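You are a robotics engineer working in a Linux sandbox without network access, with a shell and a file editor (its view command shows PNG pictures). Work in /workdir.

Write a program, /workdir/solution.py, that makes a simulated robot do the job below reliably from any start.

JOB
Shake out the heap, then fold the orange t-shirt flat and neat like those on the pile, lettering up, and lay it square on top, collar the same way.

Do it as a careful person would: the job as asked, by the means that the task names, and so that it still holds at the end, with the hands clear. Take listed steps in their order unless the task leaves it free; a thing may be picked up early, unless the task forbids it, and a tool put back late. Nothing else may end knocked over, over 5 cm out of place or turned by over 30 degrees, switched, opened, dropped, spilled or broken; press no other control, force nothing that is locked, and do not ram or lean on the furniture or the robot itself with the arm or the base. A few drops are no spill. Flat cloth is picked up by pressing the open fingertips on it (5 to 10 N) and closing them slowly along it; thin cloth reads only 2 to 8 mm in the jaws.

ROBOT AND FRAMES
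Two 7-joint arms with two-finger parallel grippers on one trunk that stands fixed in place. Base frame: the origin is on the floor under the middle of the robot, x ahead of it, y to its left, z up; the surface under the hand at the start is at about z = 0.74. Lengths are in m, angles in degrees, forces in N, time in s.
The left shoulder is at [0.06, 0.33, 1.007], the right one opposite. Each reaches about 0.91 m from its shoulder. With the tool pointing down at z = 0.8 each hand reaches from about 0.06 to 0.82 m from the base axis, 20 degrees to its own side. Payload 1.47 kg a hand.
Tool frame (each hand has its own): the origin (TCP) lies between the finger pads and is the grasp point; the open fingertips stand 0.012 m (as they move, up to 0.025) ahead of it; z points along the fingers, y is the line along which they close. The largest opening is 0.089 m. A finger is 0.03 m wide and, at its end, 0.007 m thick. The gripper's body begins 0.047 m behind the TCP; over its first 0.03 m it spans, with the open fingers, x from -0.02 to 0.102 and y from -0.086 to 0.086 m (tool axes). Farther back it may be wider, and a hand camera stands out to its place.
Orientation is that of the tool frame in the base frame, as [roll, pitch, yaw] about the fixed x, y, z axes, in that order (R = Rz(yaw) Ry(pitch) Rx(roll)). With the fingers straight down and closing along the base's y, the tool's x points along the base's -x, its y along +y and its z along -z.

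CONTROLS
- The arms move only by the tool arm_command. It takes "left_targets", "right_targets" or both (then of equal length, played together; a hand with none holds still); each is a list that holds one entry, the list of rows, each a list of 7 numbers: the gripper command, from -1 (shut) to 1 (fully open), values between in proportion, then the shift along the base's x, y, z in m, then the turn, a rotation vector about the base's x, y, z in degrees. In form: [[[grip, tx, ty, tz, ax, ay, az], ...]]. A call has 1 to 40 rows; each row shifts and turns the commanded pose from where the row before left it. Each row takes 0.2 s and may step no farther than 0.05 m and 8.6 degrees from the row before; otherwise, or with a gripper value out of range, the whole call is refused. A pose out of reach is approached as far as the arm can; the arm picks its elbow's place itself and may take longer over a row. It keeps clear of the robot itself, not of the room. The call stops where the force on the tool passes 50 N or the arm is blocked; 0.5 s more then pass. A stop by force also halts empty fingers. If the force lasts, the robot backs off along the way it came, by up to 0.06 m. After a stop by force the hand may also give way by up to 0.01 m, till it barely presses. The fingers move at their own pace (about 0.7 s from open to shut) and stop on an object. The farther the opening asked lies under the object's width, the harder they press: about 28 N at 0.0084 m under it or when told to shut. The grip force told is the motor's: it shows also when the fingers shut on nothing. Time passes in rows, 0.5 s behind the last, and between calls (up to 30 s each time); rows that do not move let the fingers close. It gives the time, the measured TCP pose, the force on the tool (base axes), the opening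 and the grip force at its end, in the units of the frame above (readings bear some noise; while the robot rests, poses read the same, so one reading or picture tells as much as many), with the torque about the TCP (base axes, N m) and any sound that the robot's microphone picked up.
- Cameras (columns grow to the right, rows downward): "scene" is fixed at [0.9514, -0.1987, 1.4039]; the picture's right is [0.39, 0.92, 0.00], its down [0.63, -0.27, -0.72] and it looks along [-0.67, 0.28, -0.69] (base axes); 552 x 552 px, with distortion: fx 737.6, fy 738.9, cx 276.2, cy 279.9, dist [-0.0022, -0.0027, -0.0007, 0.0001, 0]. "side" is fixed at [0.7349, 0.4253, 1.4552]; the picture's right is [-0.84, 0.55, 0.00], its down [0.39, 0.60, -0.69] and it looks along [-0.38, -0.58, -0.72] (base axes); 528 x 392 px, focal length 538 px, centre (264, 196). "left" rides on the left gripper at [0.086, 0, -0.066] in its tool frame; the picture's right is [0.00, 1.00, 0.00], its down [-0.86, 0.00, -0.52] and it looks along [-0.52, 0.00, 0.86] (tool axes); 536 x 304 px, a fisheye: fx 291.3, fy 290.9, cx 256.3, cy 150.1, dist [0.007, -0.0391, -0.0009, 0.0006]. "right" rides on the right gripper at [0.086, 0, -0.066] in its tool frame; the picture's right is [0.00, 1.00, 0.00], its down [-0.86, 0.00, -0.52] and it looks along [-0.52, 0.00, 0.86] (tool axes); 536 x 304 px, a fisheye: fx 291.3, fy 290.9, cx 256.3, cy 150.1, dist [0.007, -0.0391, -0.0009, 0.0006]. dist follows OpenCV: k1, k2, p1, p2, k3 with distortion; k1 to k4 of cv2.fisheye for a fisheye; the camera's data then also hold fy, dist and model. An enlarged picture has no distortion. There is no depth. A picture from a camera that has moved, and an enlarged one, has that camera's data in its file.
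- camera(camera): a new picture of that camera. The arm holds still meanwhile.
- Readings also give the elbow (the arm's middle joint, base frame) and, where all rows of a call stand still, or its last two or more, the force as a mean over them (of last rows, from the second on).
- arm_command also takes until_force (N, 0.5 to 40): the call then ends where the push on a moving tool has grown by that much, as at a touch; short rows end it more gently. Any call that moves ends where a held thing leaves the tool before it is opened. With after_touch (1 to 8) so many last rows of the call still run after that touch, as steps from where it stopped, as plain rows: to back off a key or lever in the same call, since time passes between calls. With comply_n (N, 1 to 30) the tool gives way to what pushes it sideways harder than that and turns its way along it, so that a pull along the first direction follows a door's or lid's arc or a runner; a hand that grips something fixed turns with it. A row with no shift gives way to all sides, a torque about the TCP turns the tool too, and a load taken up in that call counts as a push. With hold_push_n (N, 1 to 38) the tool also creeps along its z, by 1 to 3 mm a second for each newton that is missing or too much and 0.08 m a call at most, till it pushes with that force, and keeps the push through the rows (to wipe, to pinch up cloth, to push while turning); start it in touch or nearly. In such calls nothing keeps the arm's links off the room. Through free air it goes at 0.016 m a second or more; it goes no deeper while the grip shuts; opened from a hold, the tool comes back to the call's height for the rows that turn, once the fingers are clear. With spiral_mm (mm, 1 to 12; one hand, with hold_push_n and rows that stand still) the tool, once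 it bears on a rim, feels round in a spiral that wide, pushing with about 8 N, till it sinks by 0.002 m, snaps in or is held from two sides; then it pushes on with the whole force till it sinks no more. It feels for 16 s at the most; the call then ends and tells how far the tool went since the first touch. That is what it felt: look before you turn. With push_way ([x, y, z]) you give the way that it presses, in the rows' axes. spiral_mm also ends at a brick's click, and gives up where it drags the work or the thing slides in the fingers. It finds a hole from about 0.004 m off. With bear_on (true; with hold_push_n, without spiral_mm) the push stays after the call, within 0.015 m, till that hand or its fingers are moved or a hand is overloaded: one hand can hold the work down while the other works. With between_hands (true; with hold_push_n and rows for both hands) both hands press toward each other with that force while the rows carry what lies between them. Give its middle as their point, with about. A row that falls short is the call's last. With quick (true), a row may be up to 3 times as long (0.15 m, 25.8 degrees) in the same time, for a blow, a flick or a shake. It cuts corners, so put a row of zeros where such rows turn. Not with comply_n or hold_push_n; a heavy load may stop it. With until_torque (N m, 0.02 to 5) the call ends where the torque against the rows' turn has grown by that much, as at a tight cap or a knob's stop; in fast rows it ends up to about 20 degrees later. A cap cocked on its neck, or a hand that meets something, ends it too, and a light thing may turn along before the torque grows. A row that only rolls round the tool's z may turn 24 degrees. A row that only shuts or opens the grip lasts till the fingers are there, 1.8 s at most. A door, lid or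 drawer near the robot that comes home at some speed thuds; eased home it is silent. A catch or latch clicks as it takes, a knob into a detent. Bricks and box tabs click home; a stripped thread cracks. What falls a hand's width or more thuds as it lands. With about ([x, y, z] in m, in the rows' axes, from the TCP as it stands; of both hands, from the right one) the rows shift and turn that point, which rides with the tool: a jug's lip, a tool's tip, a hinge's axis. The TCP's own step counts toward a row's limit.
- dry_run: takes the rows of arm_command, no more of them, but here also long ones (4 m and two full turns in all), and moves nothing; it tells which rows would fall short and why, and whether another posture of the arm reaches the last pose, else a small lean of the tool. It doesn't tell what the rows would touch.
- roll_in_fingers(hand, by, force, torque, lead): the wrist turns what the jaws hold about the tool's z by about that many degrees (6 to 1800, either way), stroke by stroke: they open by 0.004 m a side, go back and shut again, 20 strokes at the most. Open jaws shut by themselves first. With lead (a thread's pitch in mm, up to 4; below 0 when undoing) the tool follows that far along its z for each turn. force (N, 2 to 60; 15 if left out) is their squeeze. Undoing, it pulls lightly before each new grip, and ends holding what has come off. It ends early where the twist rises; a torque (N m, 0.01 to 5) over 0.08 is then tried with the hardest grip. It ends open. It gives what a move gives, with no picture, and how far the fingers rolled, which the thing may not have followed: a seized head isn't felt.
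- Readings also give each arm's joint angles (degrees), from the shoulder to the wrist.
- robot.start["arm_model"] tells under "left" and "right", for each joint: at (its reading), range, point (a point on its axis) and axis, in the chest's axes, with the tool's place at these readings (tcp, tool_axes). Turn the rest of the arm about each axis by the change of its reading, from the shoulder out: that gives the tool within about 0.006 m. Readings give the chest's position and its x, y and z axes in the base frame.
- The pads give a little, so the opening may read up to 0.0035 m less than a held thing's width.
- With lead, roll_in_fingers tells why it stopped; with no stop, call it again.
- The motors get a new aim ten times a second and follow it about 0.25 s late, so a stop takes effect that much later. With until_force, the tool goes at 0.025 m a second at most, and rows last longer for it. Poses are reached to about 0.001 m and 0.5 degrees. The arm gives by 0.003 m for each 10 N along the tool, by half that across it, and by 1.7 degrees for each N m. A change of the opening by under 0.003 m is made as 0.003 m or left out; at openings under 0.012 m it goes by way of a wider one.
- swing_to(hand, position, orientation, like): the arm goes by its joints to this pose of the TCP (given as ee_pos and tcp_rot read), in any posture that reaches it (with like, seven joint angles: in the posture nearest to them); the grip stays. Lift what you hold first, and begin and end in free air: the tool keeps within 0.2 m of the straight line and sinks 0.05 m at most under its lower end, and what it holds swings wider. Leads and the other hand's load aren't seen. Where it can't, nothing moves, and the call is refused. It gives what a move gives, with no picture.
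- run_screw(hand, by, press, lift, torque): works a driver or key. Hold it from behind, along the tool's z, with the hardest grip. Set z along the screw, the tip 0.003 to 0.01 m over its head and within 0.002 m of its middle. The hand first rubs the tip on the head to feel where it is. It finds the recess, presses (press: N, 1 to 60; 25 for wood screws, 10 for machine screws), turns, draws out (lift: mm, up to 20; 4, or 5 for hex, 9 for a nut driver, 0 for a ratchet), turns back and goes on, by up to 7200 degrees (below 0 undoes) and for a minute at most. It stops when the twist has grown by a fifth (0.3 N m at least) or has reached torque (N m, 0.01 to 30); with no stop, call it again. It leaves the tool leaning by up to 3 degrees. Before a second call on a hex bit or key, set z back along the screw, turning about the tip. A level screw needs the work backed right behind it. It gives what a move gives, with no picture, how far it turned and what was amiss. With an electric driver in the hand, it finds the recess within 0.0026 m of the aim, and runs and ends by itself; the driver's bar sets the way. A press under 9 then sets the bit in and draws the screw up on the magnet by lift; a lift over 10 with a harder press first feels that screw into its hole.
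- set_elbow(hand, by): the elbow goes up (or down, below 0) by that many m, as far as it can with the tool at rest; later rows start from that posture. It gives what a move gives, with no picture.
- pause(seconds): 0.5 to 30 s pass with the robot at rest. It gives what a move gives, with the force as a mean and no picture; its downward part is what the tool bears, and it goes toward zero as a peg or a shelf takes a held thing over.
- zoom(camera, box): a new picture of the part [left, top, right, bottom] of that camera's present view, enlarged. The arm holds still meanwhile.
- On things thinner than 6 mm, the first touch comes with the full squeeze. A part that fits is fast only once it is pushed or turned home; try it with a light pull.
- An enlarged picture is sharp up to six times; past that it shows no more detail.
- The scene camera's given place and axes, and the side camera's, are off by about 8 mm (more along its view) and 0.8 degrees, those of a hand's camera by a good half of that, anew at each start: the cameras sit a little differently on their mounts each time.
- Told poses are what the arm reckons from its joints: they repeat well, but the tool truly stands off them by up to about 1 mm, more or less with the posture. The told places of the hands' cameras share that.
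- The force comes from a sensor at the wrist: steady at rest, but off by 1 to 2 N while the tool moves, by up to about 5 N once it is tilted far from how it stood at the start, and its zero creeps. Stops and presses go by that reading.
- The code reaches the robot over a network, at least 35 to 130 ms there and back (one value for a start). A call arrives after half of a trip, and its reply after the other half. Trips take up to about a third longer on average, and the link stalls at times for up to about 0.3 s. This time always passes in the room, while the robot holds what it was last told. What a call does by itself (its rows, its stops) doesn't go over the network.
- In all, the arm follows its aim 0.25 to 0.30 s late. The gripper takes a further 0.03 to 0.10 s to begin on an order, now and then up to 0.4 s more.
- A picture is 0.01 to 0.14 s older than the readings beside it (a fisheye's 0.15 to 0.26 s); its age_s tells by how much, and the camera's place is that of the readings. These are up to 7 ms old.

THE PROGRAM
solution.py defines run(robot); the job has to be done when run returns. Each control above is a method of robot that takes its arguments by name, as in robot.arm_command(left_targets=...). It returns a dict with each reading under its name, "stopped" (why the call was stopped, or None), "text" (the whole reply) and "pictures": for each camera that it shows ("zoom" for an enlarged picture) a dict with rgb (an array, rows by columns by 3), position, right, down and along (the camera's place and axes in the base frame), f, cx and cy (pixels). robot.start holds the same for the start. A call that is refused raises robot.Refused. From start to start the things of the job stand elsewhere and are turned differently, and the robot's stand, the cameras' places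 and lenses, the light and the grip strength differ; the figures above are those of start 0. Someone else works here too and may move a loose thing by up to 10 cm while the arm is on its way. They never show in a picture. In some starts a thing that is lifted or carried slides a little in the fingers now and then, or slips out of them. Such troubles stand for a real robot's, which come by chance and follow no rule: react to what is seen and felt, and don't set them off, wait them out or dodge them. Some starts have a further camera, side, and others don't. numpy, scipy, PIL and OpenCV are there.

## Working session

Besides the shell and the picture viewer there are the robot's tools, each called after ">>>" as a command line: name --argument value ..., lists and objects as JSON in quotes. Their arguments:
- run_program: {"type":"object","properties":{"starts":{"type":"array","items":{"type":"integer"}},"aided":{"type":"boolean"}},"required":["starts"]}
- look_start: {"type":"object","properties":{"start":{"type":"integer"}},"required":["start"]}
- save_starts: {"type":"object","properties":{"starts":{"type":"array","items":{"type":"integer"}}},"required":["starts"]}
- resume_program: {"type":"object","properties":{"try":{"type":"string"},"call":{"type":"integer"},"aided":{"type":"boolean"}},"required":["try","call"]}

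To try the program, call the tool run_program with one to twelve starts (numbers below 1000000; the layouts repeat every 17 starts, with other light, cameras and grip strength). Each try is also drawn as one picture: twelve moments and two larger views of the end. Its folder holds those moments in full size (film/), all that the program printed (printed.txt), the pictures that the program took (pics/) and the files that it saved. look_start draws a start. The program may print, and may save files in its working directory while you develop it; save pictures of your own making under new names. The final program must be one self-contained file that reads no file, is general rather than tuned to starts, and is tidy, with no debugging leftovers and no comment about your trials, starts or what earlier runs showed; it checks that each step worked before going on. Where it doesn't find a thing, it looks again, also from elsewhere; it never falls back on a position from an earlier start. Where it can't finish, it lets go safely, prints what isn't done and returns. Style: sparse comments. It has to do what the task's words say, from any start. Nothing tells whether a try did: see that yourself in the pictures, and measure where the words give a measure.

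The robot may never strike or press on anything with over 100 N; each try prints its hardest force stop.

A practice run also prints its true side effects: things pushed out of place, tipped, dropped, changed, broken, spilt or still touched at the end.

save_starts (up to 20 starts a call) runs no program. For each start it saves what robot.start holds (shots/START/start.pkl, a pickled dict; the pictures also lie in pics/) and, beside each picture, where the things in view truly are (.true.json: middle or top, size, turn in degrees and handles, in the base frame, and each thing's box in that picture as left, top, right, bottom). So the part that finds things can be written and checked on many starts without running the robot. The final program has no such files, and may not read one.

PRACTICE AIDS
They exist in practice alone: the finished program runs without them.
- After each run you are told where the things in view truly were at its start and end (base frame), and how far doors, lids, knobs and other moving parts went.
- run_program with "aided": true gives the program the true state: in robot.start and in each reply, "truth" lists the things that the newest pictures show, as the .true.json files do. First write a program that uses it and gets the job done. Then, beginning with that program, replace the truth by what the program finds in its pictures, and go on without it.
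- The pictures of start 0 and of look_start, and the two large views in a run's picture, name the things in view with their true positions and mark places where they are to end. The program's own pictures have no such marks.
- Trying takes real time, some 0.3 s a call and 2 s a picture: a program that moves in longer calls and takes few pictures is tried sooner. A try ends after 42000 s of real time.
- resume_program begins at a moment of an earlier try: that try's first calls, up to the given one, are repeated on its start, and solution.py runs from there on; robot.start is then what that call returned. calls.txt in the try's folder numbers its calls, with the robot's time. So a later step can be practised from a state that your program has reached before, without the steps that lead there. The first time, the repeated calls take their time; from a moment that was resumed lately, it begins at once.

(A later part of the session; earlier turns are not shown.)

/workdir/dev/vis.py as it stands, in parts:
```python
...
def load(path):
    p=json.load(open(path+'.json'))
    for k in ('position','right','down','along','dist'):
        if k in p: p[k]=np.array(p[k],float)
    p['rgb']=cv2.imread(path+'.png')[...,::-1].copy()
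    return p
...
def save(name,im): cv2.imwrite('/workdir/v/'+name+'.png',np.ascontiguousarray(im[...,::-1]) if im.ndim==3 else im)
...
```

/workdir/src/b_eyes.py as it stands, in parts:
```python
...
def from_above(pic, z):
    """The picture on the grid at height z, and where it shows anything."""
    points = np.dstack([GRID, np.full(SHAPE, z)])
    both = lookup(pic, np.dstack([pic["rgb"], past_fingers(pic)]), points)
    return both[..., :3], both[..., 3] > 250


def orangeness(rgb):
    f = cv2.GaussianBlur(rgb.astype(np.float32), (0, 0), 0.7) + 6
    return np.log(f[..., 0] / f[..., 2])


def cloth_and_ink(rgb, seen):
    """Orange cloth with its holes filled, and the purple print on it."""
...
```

View /workdir/v/a.png

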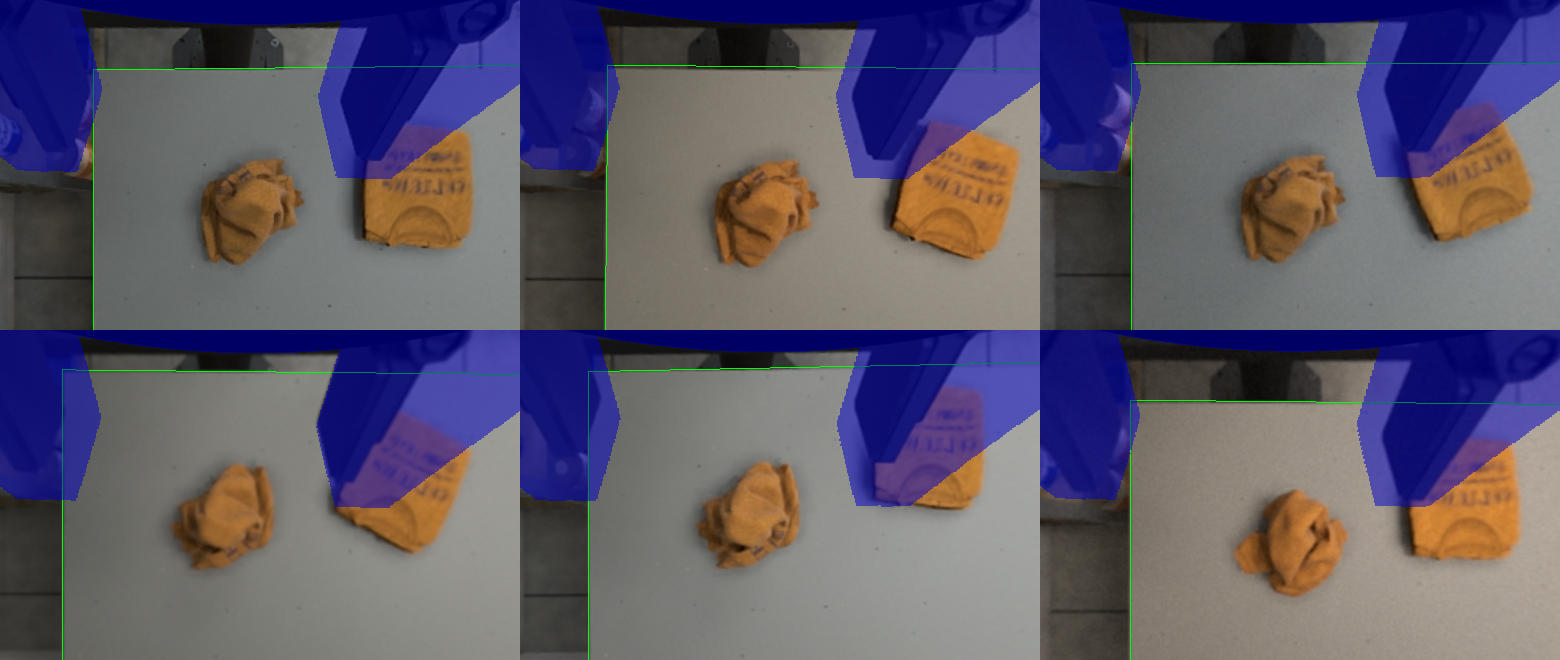

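```bash
cd /workdir; cat > /tmp/t.py <<'EOF'
import sys,time,glob,json; sys.path.insert(0,'/workdir/dev')
import vis
exec(open('src/a_arms.py').read()+open('src/b_eyes.py').read())
ims=[]
for path,z,sl in (('shots/1/pics/000_left',0.772,np.s_[100:280,330:510]),('shots/13/pics/000_left',0.772,np.s_[80:260,320:500]),('shots/6/pics/000_left',0.772,np.s_[60:240,320:500]),('runs/004_start9/pics/094_zoom',0.744,np.s_[20:200,80:260]),('runs/004_start13/pics/075_zoom',0.744,np.s_[60:240,100:280]),('runs/004_start13/pics/057_zoom',0.744,np.s_[80:260,130:310]),('runs/004_start7/pics/038_zoom',0.744,np.s_[60:240,130:310])):
    p=vis.load(path); rgb,seen=from_above(p,z); o=orangeness(rgb); cloth,ink=cloth_and_ink(rgb,seen)
    f=cv2.GaussianBlur(rgb.astype(np.float32),(0,0),0.7)+6
    g=np.log(f[...,1]/np.sqrt(f[...,0]*f[...,2]))
    print(path,p['rgb'].shape,'table',np.percentile(o[seen],25).round(2),'cloth',np.percentile(o[cloth],[1,5,50,95]).round(2),'g',np.percentile(g[cloth],[1,5,50,95]).round(2),np.median(g[seen&~cloth]).round(2),ink.sum())
    ims.append(np.vstack([rgb[sl],np.dstack([np.clip(o[sl]*140,0,255).astype(np.uint8)]*3),np.dstack([np.clip(160+g[sl]*500,0,255).astype(np.uint8)]*3),np.dstack([cloth[sl]*100+ink[sl]*155]*3).astype(np.uint8)]))
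vis.save('a',cv2.resize(np.hstack(ims),None,fx=1.25,fy=1.25))
EOF
python3 /tmp/t.py
```

```text
shots/1/pics/000_left (304, 536, 3) table 0.13 cloth [0.68 0.77 1.08 1.27] g [-0.04  0.01  0.12  0.2 ] 0.02 85
shots/13/pics/000_left (304, 536, 3) table 0.13 cloth [0.72 0.82 1.14 1.29] g [-0.01  0.03  0.14  0.21] 0.01 21
shots/6/pics/000_left (304, 536, 3) table 0.04 cloth [0.64 0.77 1.08 1.19] g [-0.    0.04  0.14  0.2 ] 0.02 22
runs/004_start9/pics/094_zoom (536, 536, 3) table 0.18 cloth [0.77 0.98 1.26 1.33] g [-0.03  0.05  0.14  0.16] 0.01 147
runs/004_start13/pics/075_zoom (536, 536, 3) table 0.14 cloth [0.72 0.89 1.19 1.29] g [-0.03  0.04  0.14  0.19] 0.01 71
runs/004_start13/pics/057_zoom (536, 536, 3) table 0.14 cloth [0.79 1.04 1.21 1.29] g [0.03 0.09 0.15 0.19] 0.01 0
runs/004_start7/pics/038_zoom (536, 536, 3) table -0.01 cloth [0.49 0.63 1.01 1.16] g [-0.07 -0.01  0.12  0.18] 0.01 147
```

View /workdir/v/a.png

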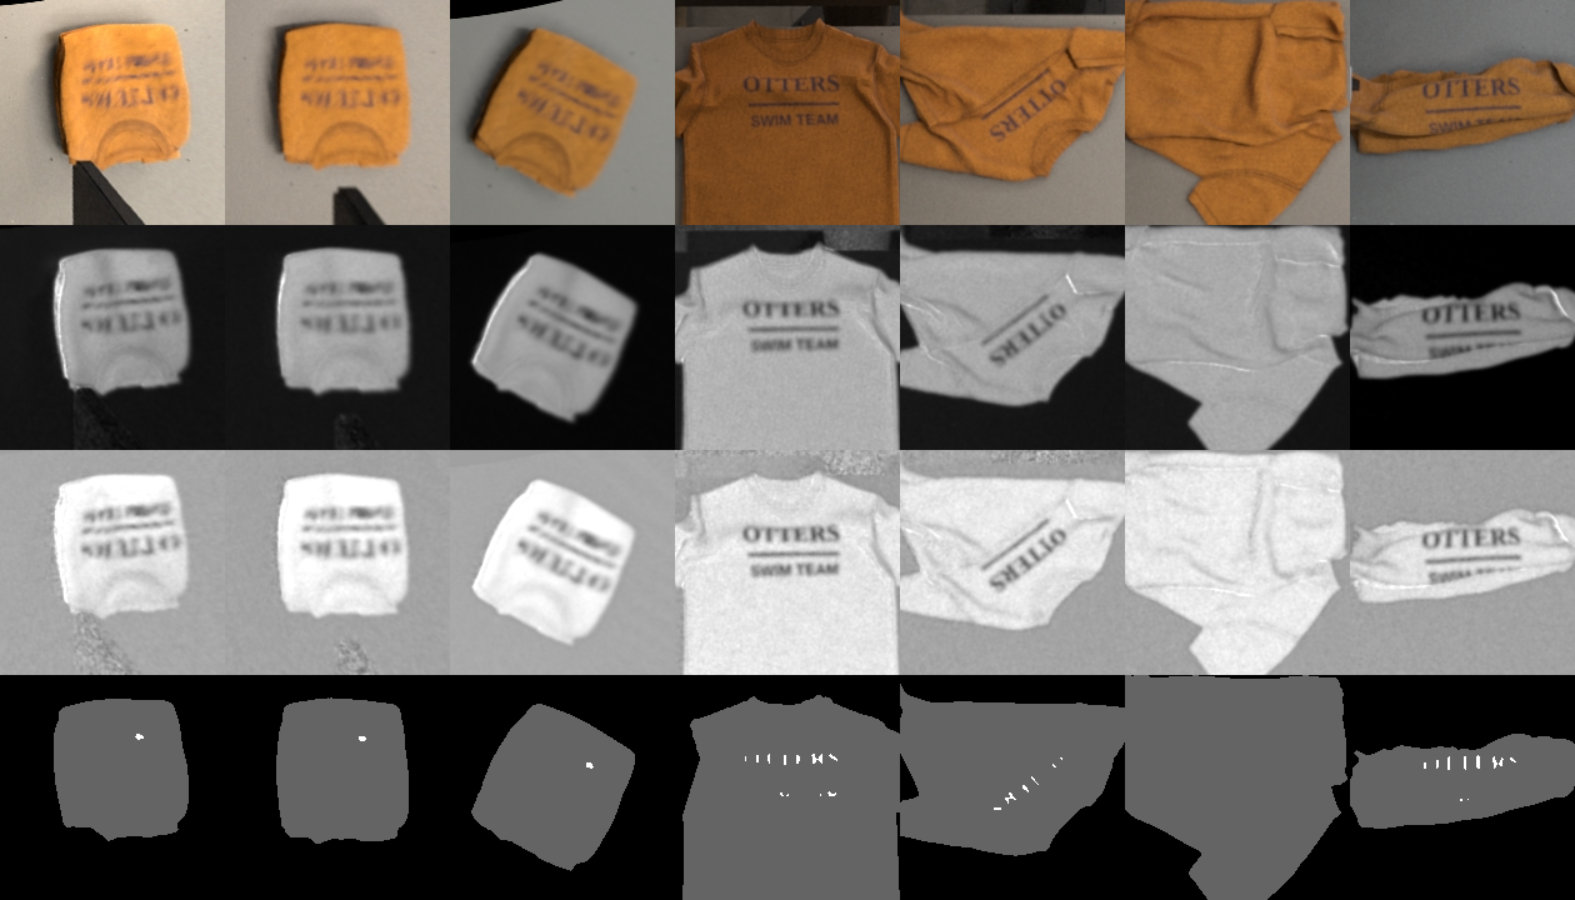

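```bash
cd /workdir; ls -la . src dev runs | head -120; wc -l src/*
```

```text
.:
total 92
drwxr-xr-x  9 agent agent  4096 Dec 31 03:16 .
drwxr-xr-x 22 root  root   4096 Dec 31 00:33 ..
drwxr-xr-x  2 agent agent  4096 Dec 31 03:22 dev
drwxr-xr-x  2 agent agent  4096 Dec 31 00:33 pics
drwxr-xr-x 20 agent agent  4096 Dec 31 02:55 runs
drwxr-xr-x 19 agent agent  4096 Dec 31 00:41 shots
-rw-r--r--  1 agent agent 53326 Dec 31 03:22 solution.py
drwxr-xr-x  2 agent agent  4096 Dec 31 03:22 src
drwxr-xr-x  3 agent agent  4096 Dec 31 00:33 start0
drwxr-xr-x  2 agent agent  4096 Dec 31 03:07 v

dev:
total 656
drwxr-xr-x 2 agent agent   4096 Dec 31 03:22 .
drwxr-xr-x 9 agent agent   4096 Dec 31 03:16 ..
-rw-r--r-- 1 agent agent  12443 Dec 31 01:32 base.py
-rwxr-xr-x 1 agent agent    177 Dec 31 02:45 brief.sh
-rwxr-xr-x 1 agent agent     84 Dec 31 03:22 build.sh
-rw-r--r-- 1 agent agent 541864 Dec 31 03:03 calls4.pkl
-rw-r--r-- 1 agent agent   1275 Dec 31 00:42 e1.py
-rw-r--r-- 1 agent agent   4123 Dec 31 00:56 e2.py
-rw-r--r-- 1 agent agent   8329 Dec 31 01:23 e3.py
-rw-r--r-- 1 agent agent  11690 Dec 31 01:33 e4.py
-rw-r--r-- 1 agent agent   1076 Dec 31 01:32 fake4.py
-rw-r--r-- 1 agent agent   1630 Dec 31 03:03 fitik.py
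-rw-r--r-- 1 agent agent   1628 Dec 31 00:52 kin.py
-rw-r--r-- 1 agent agent   3275 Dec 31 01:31 mock.py
-rw-r--r-- 1 agent agent   3098 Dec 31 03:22 mock2.py
-rw-r--r-- 1 agent agent   2836 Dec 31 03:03 replay4.py
-rw-r--r-- 1 agent agent    529 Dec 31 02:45 sheet.py
-rw-r--r-- 1 agent agent  24133 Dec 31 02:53 sol004.py
-rw-r--r-- 1 agent agent   2725 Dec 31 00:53 vis.py

runs:
total 80
drwxr-xr-x 20 agent agent 4096 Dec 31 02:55 .
drwxr-xr-x  9 agent agent 4096 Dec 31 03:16 ..
drwxr-xr-x  4 agent agent 4096 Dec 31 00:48 002_start0
drwxr-xr-x  4 agent agent 4096 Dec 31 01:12 003_start0
drwxr-xr-x  4 agent agent 4096 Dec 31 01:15 003_start13
drwxr-xr-x  4 agent agent 4096 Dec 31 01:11 003_start6
drwxr-xr-x  4 agent agent 4096 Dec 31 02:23 004_start0
drwxr-xr-x  4 agent agent 4096 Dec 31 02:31 004_start1
drwxr-xr-x  4 agent agent 4096 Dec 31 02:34 004_start13
drwxr-xr-x  4 agent agent 4096 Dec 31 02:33 004_start16
drwxr-xr-x  4 agent agent 4096 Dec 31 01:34 004_start2
drwxr-xr-x  4 agent agent 4096 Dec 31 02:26 004_start3
drwxr-xr-x  4 agent agent 4096 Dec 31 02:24 004_start4
drwxr-xr-x  4 agent agent 4096 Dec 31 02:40 004_start5
drwxr-xr-x  4 agent agent 4096 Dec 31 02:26 004_start6
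drwxr-xr-x  4 agent agent 4096 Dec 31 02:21 004_start7
drwxr-xr-x  4 agent agent 4096 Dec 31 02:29 004_start8
drwxr-xr-x  4 agent agent 4096 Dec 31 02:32 004_start9
drwxr-xr-x  3 agent agent 4096 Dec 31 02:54 005_start9
drwxr-xr-x  3 agent agent 4096 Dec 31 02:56 006_start0

src:
total 76
drwxr-xr-x 2 agent agent  4096 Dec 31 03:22 .
drwxr-xr-x 9 agent agent  4096 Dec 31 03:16 ..
-rw-r--r-- 1 agent agent  9950 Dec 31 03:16 a_arms.py
-rw-r--r-- 1 agent agent 13742 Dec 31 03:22 b_eyes.py
-rw-r--r-- 1 agent agent 21752 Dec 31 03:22 c_job.py
-rw-r--r-- 1 agent agent   116 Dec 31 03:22 v_ghost.py
-rw-r--r-- 1 agent agent  2895 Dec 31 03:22 y_ghost.py
-rw-r--r-- 1 agent agent  4871 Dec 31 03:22 z_dev.py
  232 src/a_arms.py
  284 src/b_eyes.py
  401 src/c_job.py
    8 src/v_ghost.py
   56 src/y_ghost.py
  128 src/z_dev.py
 1109 total
```

```bash
cd /workdir; cat src/a_arms.py
```

```text
"""Shake out a heaped t-shirt, fold it like those on the pile, and lay it on top of them."""
import cv2
import numpy as np
from scipy import ndimage
from scipy.spatial.transform import Rotation

HANDS = ("left", "right")
SIDE = {"left": 1, "right": -1}
OTHER = {"left": "right", "right": "left"}
OPEN, SHUT = 0.089, 0.0
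TABLE = 0.74
REACH = 0.63
ELBOW_Y = -0.41
MAST = np.array([-0.09, 0.0])


class Trouble(Exception):
    """A step did not go as planned."""


def norm(v):
    return np.linalg.norm(v, axis=-1)


def unit(v):
    return np.asarray(v, float) / max(norm(v), 1e-9)


def heading(degrees):
    return np.array([np.cos(np.radians(degrees)), np.sin(np.radians(degrees))])


def bearing(v):
    return float(np.degrees(np.arctan2(v[1], v[0])))


def wrap(degrees, period=360.0):
    return (degrees + period / 2) % period - period / 2


def turned(degrees):
    return cv2.Rodrigues(np.radians(np.asarray(degrees, float)))[0]


def turn_between(a, b):
    return Rotation.from_matrix(b @ a.T).as_rotvec(degrees=True)


def pose(p, yaw, lean=(0, 0), width=np.nan):
    """x, y, z, the fingers' lean toward x and y, the bearing of the camera's side, the opening (nan keeps it)."""
    return np.r_[p, lean, yaw, width]


def rotation(s):
    return turned([s[4], -s[3], 0]) @ turned([0, 0, s[5]]) * [1, -1, -1]


class Chain:
    """One arm's kinematics, to foresee its reach, its joint speeds and where its elbow goes."""

    def __init__(self, model, start):
        chest, frame = np.array(start["chest position"]), np.array(start["chest axes"])
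        self.zero, self.limits = np.array(model["at"]), np.array(model["range"])
        self.points, self.tcp = np.array(model["point"]) @ frame + chest, np.array(model["tcp"]) @ frame + chest
        self.axes, self.frame = np.array([unit(v) for v in model["axis"]]) @ frame, (np.array(model["tool_axes"]) @ frame).T
        self.shoulder = self.points[0]

    def forward(self, q):
        r, t, points, axes = np.eye(3), np.zeros(3), [], []
        for point, axis, angle in zip(self.points, self.axes, q - self.zero):
            turn = turned(axis * angle)
            points.append(r @ point + t)
            axes.append(r @ axis)
            r, t = r @ turn, t + r @ (point - turn @ point)
        return r @ self.tcp + t, r @ self.frame, np.array(points), np.array(axes)

    def linear(self, q, s):
        tcp, frame, points, axes = self.forward(q)
        miss = np.r_[s[:3] - tcp, 0.3 * cv2.Rodrigues(rotation(s) @ frame.T)[0].ravel()]
        return np.vstack([np.cross(axes, tcp - points).T, 0.3 * axes.T]), miss

    def solve(self, q, s, rounds=40):
        for _ in range(rounds):
            jacobian, miss = self.linear(q, s)
            if norm(miss) < 1e-3:
                break
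            step = np.degrees(jacobian.T @ np.linalg.solve(jacobian @ jacobian.T + 5e-5 * np.eye(6), miss))
            q = np.clip(q + step * min(1, 7 / abs(step).max()), *self.limits.T)
        return q

    def follow(self, q, path):
        return np.array([q := self.solve(q, s, 8) for s in path])

    def room(self, q):
        """What is left between the right elbow and the rack or the mast. An upright upper arm may swing anywhere."""
        points, axes = self.forward(q)[2:]
        return min((points[3] - 0.12 * axes[3])[1] - ELBOW_Y, 0.005 * (q[1] - 24), norm(points[3, :2] - MAST) - 0.11)

    def swivelled(self, q, s, way):
        """The same pose with the elbow a little further to the left (way 1) or right (way -1)."""
        idle = np.linalg.svd(self.linear(q, s)[0])[2][-1]
        return max((self.solve(q + sign * 12 * idle, s) for sign in (1, -1)), key=lambda r: way * self.forward(r)[2][3, 1])

    def leaned(self, s):
        """The pose, leaning outward as far as its reach needs."""
        leans = s[3:5] + np.arange(0, 90, 1.0)[:, None] * unit(s[:2] - self.shoulder[:2])
        tilt = np.radians(norm(leans))
        z = np.c_[np.radians(leans) * np.sinc(tilt / np.pi)[:, None], -np.cos(tilt)]
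        wrist = s[:3] - 0.247 * z - self.shoulder
        stretch = np.hypot((wrist * z).sum(1), norm(np.cross(wrist, z)) - 0.076)
        return np.r_[s[:3], leans[np.argmin(np.maximum(stretch, REACH))], s[5:]]


class Arms:
    """Moves both hands along legs: dicts of poses by hand, with an optional row length (step) and least number of rows."""

    def __init__(self, robot):
        self.robot, self.last = robot, robot.start
        self.chain = {h: Chain(robot.start["arm_model"][h], robot.start) for h in HANDS}
        self.holding, self.at = set(), {h: pose(self.pos(h), 0, width=OPEN) for h in HANDS}
        self.resync()

    def pos(self, h):
        return np.array(self.last[h + "_ee_pos"], float)

    def rot(self, h):
        return Rotation.from_euler("xyz", self.last[h + "_tcp_rot"], degrees=True).as_matrix()

    def width(self, h):
        return self.last[h + "_width"]

    def force(self, h):
        return np.array(self.last[h + "_wrist_force"], float)

    def joints(self, h):
        return np.array(self.last[h + "_joint angles"], float)

    def here(self, h, by=(0, 0, 0), width=np.nan):
        return np.r_[self.pos(h) + by, self.at[h][3:6], width]

    def resync(self):
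        for h in HANDS:
            r = self.rot(h)
            lean = np.degrees(np.arccos(np.clip(-r[2, 2], -1, 1))) * unit(r[:2, 2])
            guess = SIDE[h] * (self.joints(h)[6] - 20)
            yaw = guess + wrap(bearing((turned([-lean[1], lean[0], 0]) @ r)[:2, 0]) - guess)
            self.at[h] = pose(self.pos(h), yaw, lean, self.at[h][6])

    def trace(self, h, legs):
        """Closely spaced poses along each leg, and the last leg's goal."""
        at, parts = self.here(h, width=self.at[h][6]), []
        for leg in legs:
            goal = np.where(np.isnan(leg.get(h, at)), at, leg.get(h, at))
            n = int(max(norm((goal - at)[:3]) / 0.02, abs(goal - at)[3:6].max() / 8)) + 2
            parts.append(np.array([self.chain[h].leaned(s) for s in np.linspace(at, goal, n)]))
            at = goal
        return parts, at

    def rows(self, hands, legs, quick):
        """Rows for each hand, slow enough for its joints."""
        longest, sharpest = (0.12, 22.0) if quick else (0.045, 7.5)
        parts, q, paths = {}, {}, {h: [] for h in hands}
        for h in hands:
            parts[h], self.at[h] = self.trace(h, legs)
            q[h] = self.joints(h)
        for k, leg in enumerate(legs):
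            share, efforts = np.linspace(0, 1, 61), [np.full(60, leg.get("rows", 0.5) / 60)]
            for h in hands:
                part = parts[h][k]
                joints = self.chain[h].follow(q[h], part)
                q[h], step = joints[-1], np.diff(part, axis=0)
                effort = np.max([norm(step[:, :3]) / leg.get("step", longest), np.hypot(norm(step[:, 3:5]), step[:, 5]) / sharpest,
                                 abs(np.diff(joints, axis=0))[:, :4].max(1) / 18], axis=0)
                efforts.append(np.diff(np.interp(share, np.linspace(0, 1, len(part)), np.r_[0, effort.cumsum()])))
            total = np.r_[0, np.max(efforts, axis=0).cumsum()]
            marks = np.interp(np.linspace(0, total[-1], int(np.ceil(total[-1] - 0.02)) + 1)[1:], total, share)
            for h in hands:
                part = parts[h][k]
                poses = np.array([np.interp(marks, np.linspace(0, 1, len(part)), column) for column in part.T]).T
                if not leg.get("ramp"):
                    poses[:, 6] = part[-1, 6]
                paths[h] += list(poses)
        rows = {h: [] for h in hands}
        for h in hands:
            p, r = self.pos(h), self.rot(h)
            for s in paths[h]:
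                turn = turn_between(r, rotation(s))
                turn *= min(1.0, 1.13 * sharpest / max(norm(turn), 1e-9))
                rows[h].append(np.r_[np.clip(2 * s[6] / OPEN - 1, -1, 1), s[:3] - p, turn].tolist())
                p, r = s[:3], turned(turn) @ r
        return rows

    def move(self, *legs, guard=True, **options):
        hands = [h for h in HANDS if any(h in leg for leg in legs)]
        options["quick"] = not options
        if guard and "right" in hands and options["quick"]:
            self.mind_elbow(legs, -0.015)
        rows = self.rows(hands, legs, options["quick"])
        for k in range(0, len(rows[hands[0]]), 40):
            self.last = self.robot.arm_command(**{h + "_targets": [rows[h][k:k + 40]] for h in hands}, **options)
            stopped = self.last["stopped"]
            if stopped and "until_force" in options and "as much as was asked" in stopped:
                return
            if stopped:
                raise Trouble(stopped)
        if any(norm(self.pos(h) - self.at[h][:3]) > 0.03 for h in hands) and "hold_push_n" not in options:
            raise Trouble("a hand fell short of its place")
        if any(self.width(h) < 0.0008 for h in self.holding):
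            raise Trouble("the cloth slipped out")

    def mind_elbow(self, legs, least=0.005):
        """Swivel the right elbow first if these legs would bring it too near the rack or the mast."""
        chain, q = self.chain["right"], self.joints("right")
        path = np.vstack(self.trace("right", legs)[0])

        def room(start):
            return min(chain.room(r) for r in chain.follow(start, path)[::2])

        best = first = room(q)
        if first > least:
            return
        for way in (1, -1):
            while best < 0.035 and (gain := room(ahead := chain.swivelled(q, path[0], way))) > best + 0.002:
                best, q = gain, ahead
        if best > first + 0.005:
            self.swing("right", path[0], q)

    def swing(self, h, s, q):
        angles = Rotation.from_matrix(rotation(s)).as_euler("xyz", degrees=True)
        self.last = self.robot.swing_to(hand=h, position=s[:3].tolist(), orientation=angles.tolist(), like=q.tolist())
        if self.last["stopped"]:
            raise Trouble(self.last["stopped"])
```

```bash
cd /workdir; cat src/b_eyes.py
```

```text
ORIGIN, CELL, SHAPE = np.array([0.15, -0.45]), 0.002, (450, 600)
GRID = ORIGIN + CELL * np.stack(np.indices(SHAPE), -1)
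PILE_TOP = TABLE + 0.04

# The flat shirt: u across from its middle, v up from its hem.
HEM, SLEEVE, SHOULDER, NECK = np.array([[0.175, 0], [0.268, 0.345], [0.148, 0.435], [0.055, 0.48]])
HALF = np.array([HEM, [0.172, 0.29], [0.2, 0.258], SLEEVE, SHOULDER, NECK, [0.03, 0.467]])
OUTLINE = np.vstack([HALF, HALF[::-1] * [-1, 1]])
LETTERING = np.array([0, 0.366])


def project(pic, points):
    d = np.asarray(points, float) - pic["position"]
    x, y, z = d @ pic["right"], d @ pic["down"], d @ pic["along"]
    if pic.get("model") == "fisheye":
        r = np.hypot(x, y) + 1e-12
        t = np.arctan2(r, z)
        scale, behind = t * np.polyval([*pic["dist"][::-1], 1], t * t) / r, t > 1.2
    else:
        scale, behind = 1 / np.maximum(z, 1e-3), z < 1e-3
    uv = np.stack([pic["f"] * x * scale + pic["cx"], pic.get("fy", pic["f"]) * y * scale + pic["cy"]], -1)
    return np.where(behind[..., None], -1e4, uv)


def lookup(pic, image, points):
    uv = project(pic, points).astype(np.float32)
    return cv2.remap(image, uv[..., 0], uv[..., 1], cv2.INTER_LINEAR)


def past_fingers(pic):
    """255 where a hand's camera sees past its own open fingers."""
    right, down, along = (np.asarray(pic[k]) for k in ("right", "down", "along"))
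    axes = np.array([-0.856 * down - 0.517 * along, right, -0.517 * down + 0.856 * along])
    tcp = pic["position"] - np.array([0.086, 0, -0.066]) @ axes
    image = np.full(pic["rgb"].shape[:2], 255, np.uint8)
    for s in (1, -1):
        box = [[x, s * y, z] for x in (-0.019, 0.018) for z, outer in ((0.016, 0.055), (-0.025, 0.065)) for y in (0.04, outer)]
        cv2.fillConvexPoly(image, cv2.convexHull(project(pic, tcp + np.array(box) @ axes).astype(np.int32)), 0)
    return image


def from_above(pic, z):
    """The picture on the grid at height z, and where it shows anything."""
    points = np.dstack([GRID, np.full(SHAPE, z)])
    both = lookup(pic, np.dstack([pic["rgb"], past_fingers(pic)]), points)
    return both[..., :3], both[..., 3] > 250


def orangeness(rgb):
    f = cv2.GaussianBlur(rgb.astype(np.float32), (0, 0), 0.7) + 6
    return np.log(f[..., 0] / f[..., 2])


def cloth_and_ink(rgb, seen):
    """Orange cloth with its holes filled, and the purple print on it."""
    orange = orangeness(rgb)
    table = np.percentile(orange[seen], 25)
    cloth = ndimage.binary_opening(ndimage.binary_fill_holes((orange > table + 0.48) & seen), iterations=2)
    inner = ndimage.binary_erosion(cloth, iterations=4)
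    if not inner.any():
        return cloth, inner
    blue = rgb[..., 2]
    ink = inner & (orange < np.median(orange[inner]) - 0.28) & (blue < 0.75 * np.median(blue[seen & ~cloth]))
    return cloth, ink


def largest(mask):
    labels, n = ndimage.label(mask)
    return labels == 1 + np.argmax(np.bincount(labels.ravel())[1:]) if n else mask


def sample(image, points):
    return ndimage.map_coordinates(image, np.moveaxis((np.asarray(points) - ORIGIN) / CELL, -1, 0), order=0)


def painted(polygon):
    image = np.zeros(SHAPE, np.uint8)
    return cv2.fillPoly(image, [((polygon - ORIGIN) / CELL * 8)[:, ::-1].astype(np.int32)], 1, shift=3) > 0


def rectangle(width, length):
    return np.array([[1, -1], [1, 1], [-1, 1], [-1, -1]]) * [width / 2, length / 2]


def densely(polygon):
    return np.vstack([np.linspace(a, b, int(norm(b - a) / 0.004) + 1, endpoint=False) for a, b in zip(polygon, np.roll(polygon, -1, 0))])


class Frame:
    """A garment's place: v runs toward its collar, u to the right of that."""

    def __init__(self, origin, angle):
        self.origin, self.angle = np.asarray(origin, float), angle
        self.axes = np.array([heading(angle - 90), heading(angle)])

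    def world(self, uv):
        return self.origin + np.asarray(uv) @ self.axes

    def local(self, xy):
        return (xy - self.origin) @ self.axes.T


def match(layers, angles):
    """The frame in which the polygons of (image, polygon) layers cover the most of their images, and how much in m²."""
    cell, size, best = 3 * CELL, 121, (-np.inf, None)
    images = [cv2.resize(image.astype(np.float32), None, fx=1 / 3, fy=1 / 3, interpolation=cv2.INTER_AREA) for image, _ in layers]
    middle = (layers[0][1].max(0) + layers[0][1].min(0)) / 2
    for angle in angles:
        frame, score = Frame([0, 0], angle), 0
        for image, (_, polygon) in zip(images, layers):
            corners = (frame.world(polygon - middle) / cell + size // 2)[:, ::-1]
            kernel = cv2.fillPoly(np.zeros((size, size), np.float32), [(corners * 8).astype(np.int32)], 1, shift=3)
            score = score + cv2.filter2D(image, -1, kernel, borderType=cv2.BORDER_CONSTANT)
        if score.max() * cell ** 2 > best[0]:
            place = ORIGIN + CELL + cell * np.array(np.unravel_index(score.argmax(), score.shape))
            best = score.max() * cell ** 2, Frame(place - frame.world(middle), angle)
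    return best[1], best[0]


def table_edge(rgb, seen, outward, span, reach):
    """The first long straight edge met going outward from the middle, as its distance at the middle of the span and its slope."""
    along, out = np.meshgrid(np.arange(*span, 0.008), np.arange(*reach, CELL), indexing="ij")
    shade, slopes = np.log(cv2.GaussianBlur(rgb, (0, 0), 1) + 8.0), np.arange(-0.14, 0.15, 0.01)
    contrast = []
    for slope in slopes:
        points = (out + slope * (along - along.mean()))[..., None] * outward + along[..., None] * abs(outward[::-1])
        colours, shown = np.stack([sample(shade[..., c], points) for c in range(3)], -1), sample(seen, points)
        steps = np.ma.array(abs(colours[:, 4:] - colours[:, :-4]).sum(-1), mask=~(shown[:, 4:] & shown[:, :-4]))
        contrast.append(np.where(steps.count(0) > len(steps) / 4, np.ma.median(steps, 0).filled(0), 0))
    contrast = np.array(contrast)
    strong = np.flatnonzero(contrast.max(0) > 0.25)
    if not len(strong):
        return reach[1], 0.0
    near = contrast[:, strong[0]:strong[0] + 7]
    i, j = np.unravel_index(near.argmax(), near.shape)
    return out[0, strong[0] + j + 2], slopes[i]


class Table:
    """The table's near and right edges, and how far each cell lies inside them."""

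    def __init__(self, pic):
        rgb, seen = from_above(pic, TABLE)
        near, a = table_edge(rgb, seen, np.array([-1, 0]), (-0.2, 0.2), (-0.38, -0.19))
        right, b = table_edge(rgb, seen, np.array([0, -1]), (0.36, 0.8), (0.16, 0.37))
        self.near, self.right = -near, -right
        self.inset = np.minimum(GRID[..., 0] + near + a * GRID[..., 1], GRID[..., 1] + right + b * (GRID[..., 0] - 0.58))


class Pile:
    """The top shirt of the pile, as a rectangle with its collar ahead."""

    def __init__(self, pic, table):
        rgb, seen = from_above(pic, PILE_TOP - 0.008)
        seen &= table.inset > 0
        cloth, ink = cloth_and_ink(rgb, seen)
        signed = (2.0 * cloth - 1) * seen
        frame, score = match([(2 * signed, rectangle(0.205, 0.225)), (-signed, rectangle(0.235, 0.255))], range(-90, 90, 5))
        own = largest(cloth & painted(frame.world(rectangle(0.24, 0.26))))
        if score < 0.04 or (ink & own).sum() < 30:
            raise Trouble("the pile isn't in view")
        (x, y), size, angle = cv2.minAreaRect(GRID[own].astype(np.float32))
        away = [x, y] - GRID[ink & own].mean(0)
        turns = max(range(4), key=lambda k: heading(angle + 90 * k) @ away)
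        self.frame = Frame([x, y], wrap(angle + 90 * turns))
        self.width, self.length = size[1 - turns % 2], size[turns % 2]
        self.whole = seen[ndimage.binary_dilation(own, iterations=4)].all()
        self.corners = self.frame.world(rectangle(self.width + 0.016, self.length + 0.016))

    def hides(self, pic):
        """The cells of the table that lie under or behind the pile in this picture."""
        eye = np.asarray(pic["position"])
        behind = eye[:2] + (self.corners - eye[:2]) * (eye[2] - TABLE) / (eye[2] - PILE_TOP)
        return painted(cv2.convexHull(np.vstack([self.corners, behind]).astype(np.float32))[:, 0])


class View:
    """The shirt on the table, seen from above."""

    def __init__(self, pic, table, pile):
        rgb, seen = from_above(pic, TABLE + 0.004)
        self.seen = seen & (table.inset > -0.012) & ~pile.hides(pic)
        cloth, ink = cloth_and_ink(rgb, self.seen)
        self.cloth = largest(cloth)
        self.ink, self.points = ink & self.cloth, GRID[self.cloth]
        self.area = len(self.points) * CELL ** 2

    def inside(self, point, inset):
        """The place a little way inside the outline near a point, and the outward bearing there."""
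        far = norm(self.points - point)
        outward = unit(point - self.points[far < max(0.045, far.min() + 0.02)].mean(0))
        return point - inset * outward, bearing(outward)

    def rim_near(self, point):
        rim = GRID[self.cloth & ~ndimage.binary_erosion(self.cloth | ~self.seen)]
        return rim[np.argmin(norm(rim - point))]

    def end(self, start, way):
        """Where the cloth ends along a ray from a point on it."""
        line = start + np.arange(0, 0.6, 0.001)[:, None] * unit(way)
        return line[np.argmin(sample(self.cloth, line))]

    def place(self, outline):
        """The frame in which an outline best fits the cloth, and the share of the two that coincides."""
        layers = [((2.0 * self.cloth - 1) * self.seen, outline), (3.0 * self.ink, rectangle(0.17, 0.09) + LETTERING)]
        frame = match(layers, range(0, 360, 6))[0]
        frame = match(layers, frame.angle + np.arange(-4, 4.1, 1))[0]
        shape = painted(frame.world(outline)) & self.seen
        return frame, (shape & self.cloth).sum() / max((shape | self.cloth).sum(), 1)

    def lettering(self, frame):
        """The middle of the print in a frame, or None where it doesn't show."""
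        uv = frame.local(GRID[self.ink])
        uv = uv[(abs(uv - LETTERING) < [0.115, 0.075]).all(1)]
        return np.percentile(uv, [4, 96], axis=0).mean(0) if len(uv) > 120 else None

    def edge(self, frame, side, top):
        """The cloth's edge on one side, from the hem up to top, as a line u(v), and how far it strays from that."""
        v = np.arange(0.05, top, 0.01)
        u = np.array([frame.local(self.end(frame.world([0, k]), side * frame.axes[0]))[0] for k in v])
        line = np.poly1d(np.polyfit(v, u, 1))
        return line, np.percentile(abs(u - line(v)), 90)

    def share(self, polygon):
        shape = painted(polygon) & self.seen
        return self.cloth[shape].mean() if shape.any() else 0.0


def camera_offset(pic, tcp, axes):
    """How far a hand camera misplaces things below it, told by where it sees the other hand's open fingertips."""
    ahead, misses = unit(axes[:2, 2]), []
    across = np.array([-ahead[1], ahead[0]])
    a, b = np.meshgrid(np.arange(-0.03, 0.03, 0.0005), np.arange(-0.03, 0.03, 0.0005), indexing="ij")
    for side in (1, -1):
        tip = tcp + axes @ [-0.015, side * (OPEN / 2 + 0.0035), 0.012]
        shifts = a[..., None] * ahead + b[..., None] * across
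        red = lookup(pic, pic["rgb"], tip + np.dstack([shifts, 0 * a]))[..., 0]
        dark = largest(red < (np.percentile(red, 3) + np.median(red[-20:])) / 2)
        end = dark & (a > a[dark].max(initial=-1) - 0.003)
        if not end.any() or a[end].max() > 0.025 or np.ptp(b[end]) > 0.02:
            return None
        misses.append(a[end].max() * ahead + b[end].mean() * across)
    return np.mean(misses, 0) if norm(misses[0] - misses[1]) < 0.008 else None


class Doubled:
    """The shirt as it lies doubled along a line between two far points of its outline, after being laid down by them."""

    def __init__(self, view, middle):
        bins, self.middle, self.miss = np.arange(-0.21, 0.215, 0.01), middle, np.inf
        shown = self.profile(view.points[:, 1] - middle[1], view.points[:, 0] - middle[0], bins)
        ends = [HALF[2], SLEEVE, (SLEEVE + SHOULDER) / 2, SHOULDER, (SHOULDER + NECK) / 2, NECK]
        for held in [(HEM * [-1, 1], end) for end in ends] + [(SLEEVE * [-1, 1], SLEEVE)]:
            for turn in (90, -90):
                line = Frame((held[0] + held[1]) / 2, bearing(held[1] - held[0]) + turn)
                along, out = line.local(densely(OUTLINE)).T
                for shift in np.arange(-0.04, 0.041, 0.01):
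                    gap = shown - self.profile(along + shift, abs(out), bins)
                    for slope in (-0.12, -0.06, 0, 0.06, 0.12):
                        lag = np.clip(np.median(gap - slope * bins), -0.07, 0.03)
                        miss = np.minimum(abs(gap - slope * bins - lag), 0.04).mean() + 0.03 * abs(shift) + 0.01 * abs(slope)
                        if miss < self.miss:
                            self.miss, self.held, self.line, self.fit = miss, held, line, (shift, slope, lag)

    @staticmethod
    def profile(along, out, bins):
        near = abs(along[:, None] - bins) < 0.006
        return np.where(near, out[:, None], 0).max(0, initial=0)

    def flap(self, uv):
        return np.sign(self.line.local(uv)[1])

    def world(self, uv, flap=None):
        """Where a point of the shirt lies, or would lie if the given flap went on flat."""
        (along, out), (shift, slope, lag) = self.line.local(uv), self.fit
        out *= flap or self.flap(uv)
        return self.middle + [out + lag + slope * (along + shift), along + shift - slope * out]

    def exposed(self, uv):
        along, out = self.line.local(densely(OUTLINE)).T
        own = self.line.local(uv)
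        return abs(own[1]) > self.profile(along, -self.flap(uv) * out, own[0] + np.array([-0.015, 0, 0.015])).max() + 0.02
```

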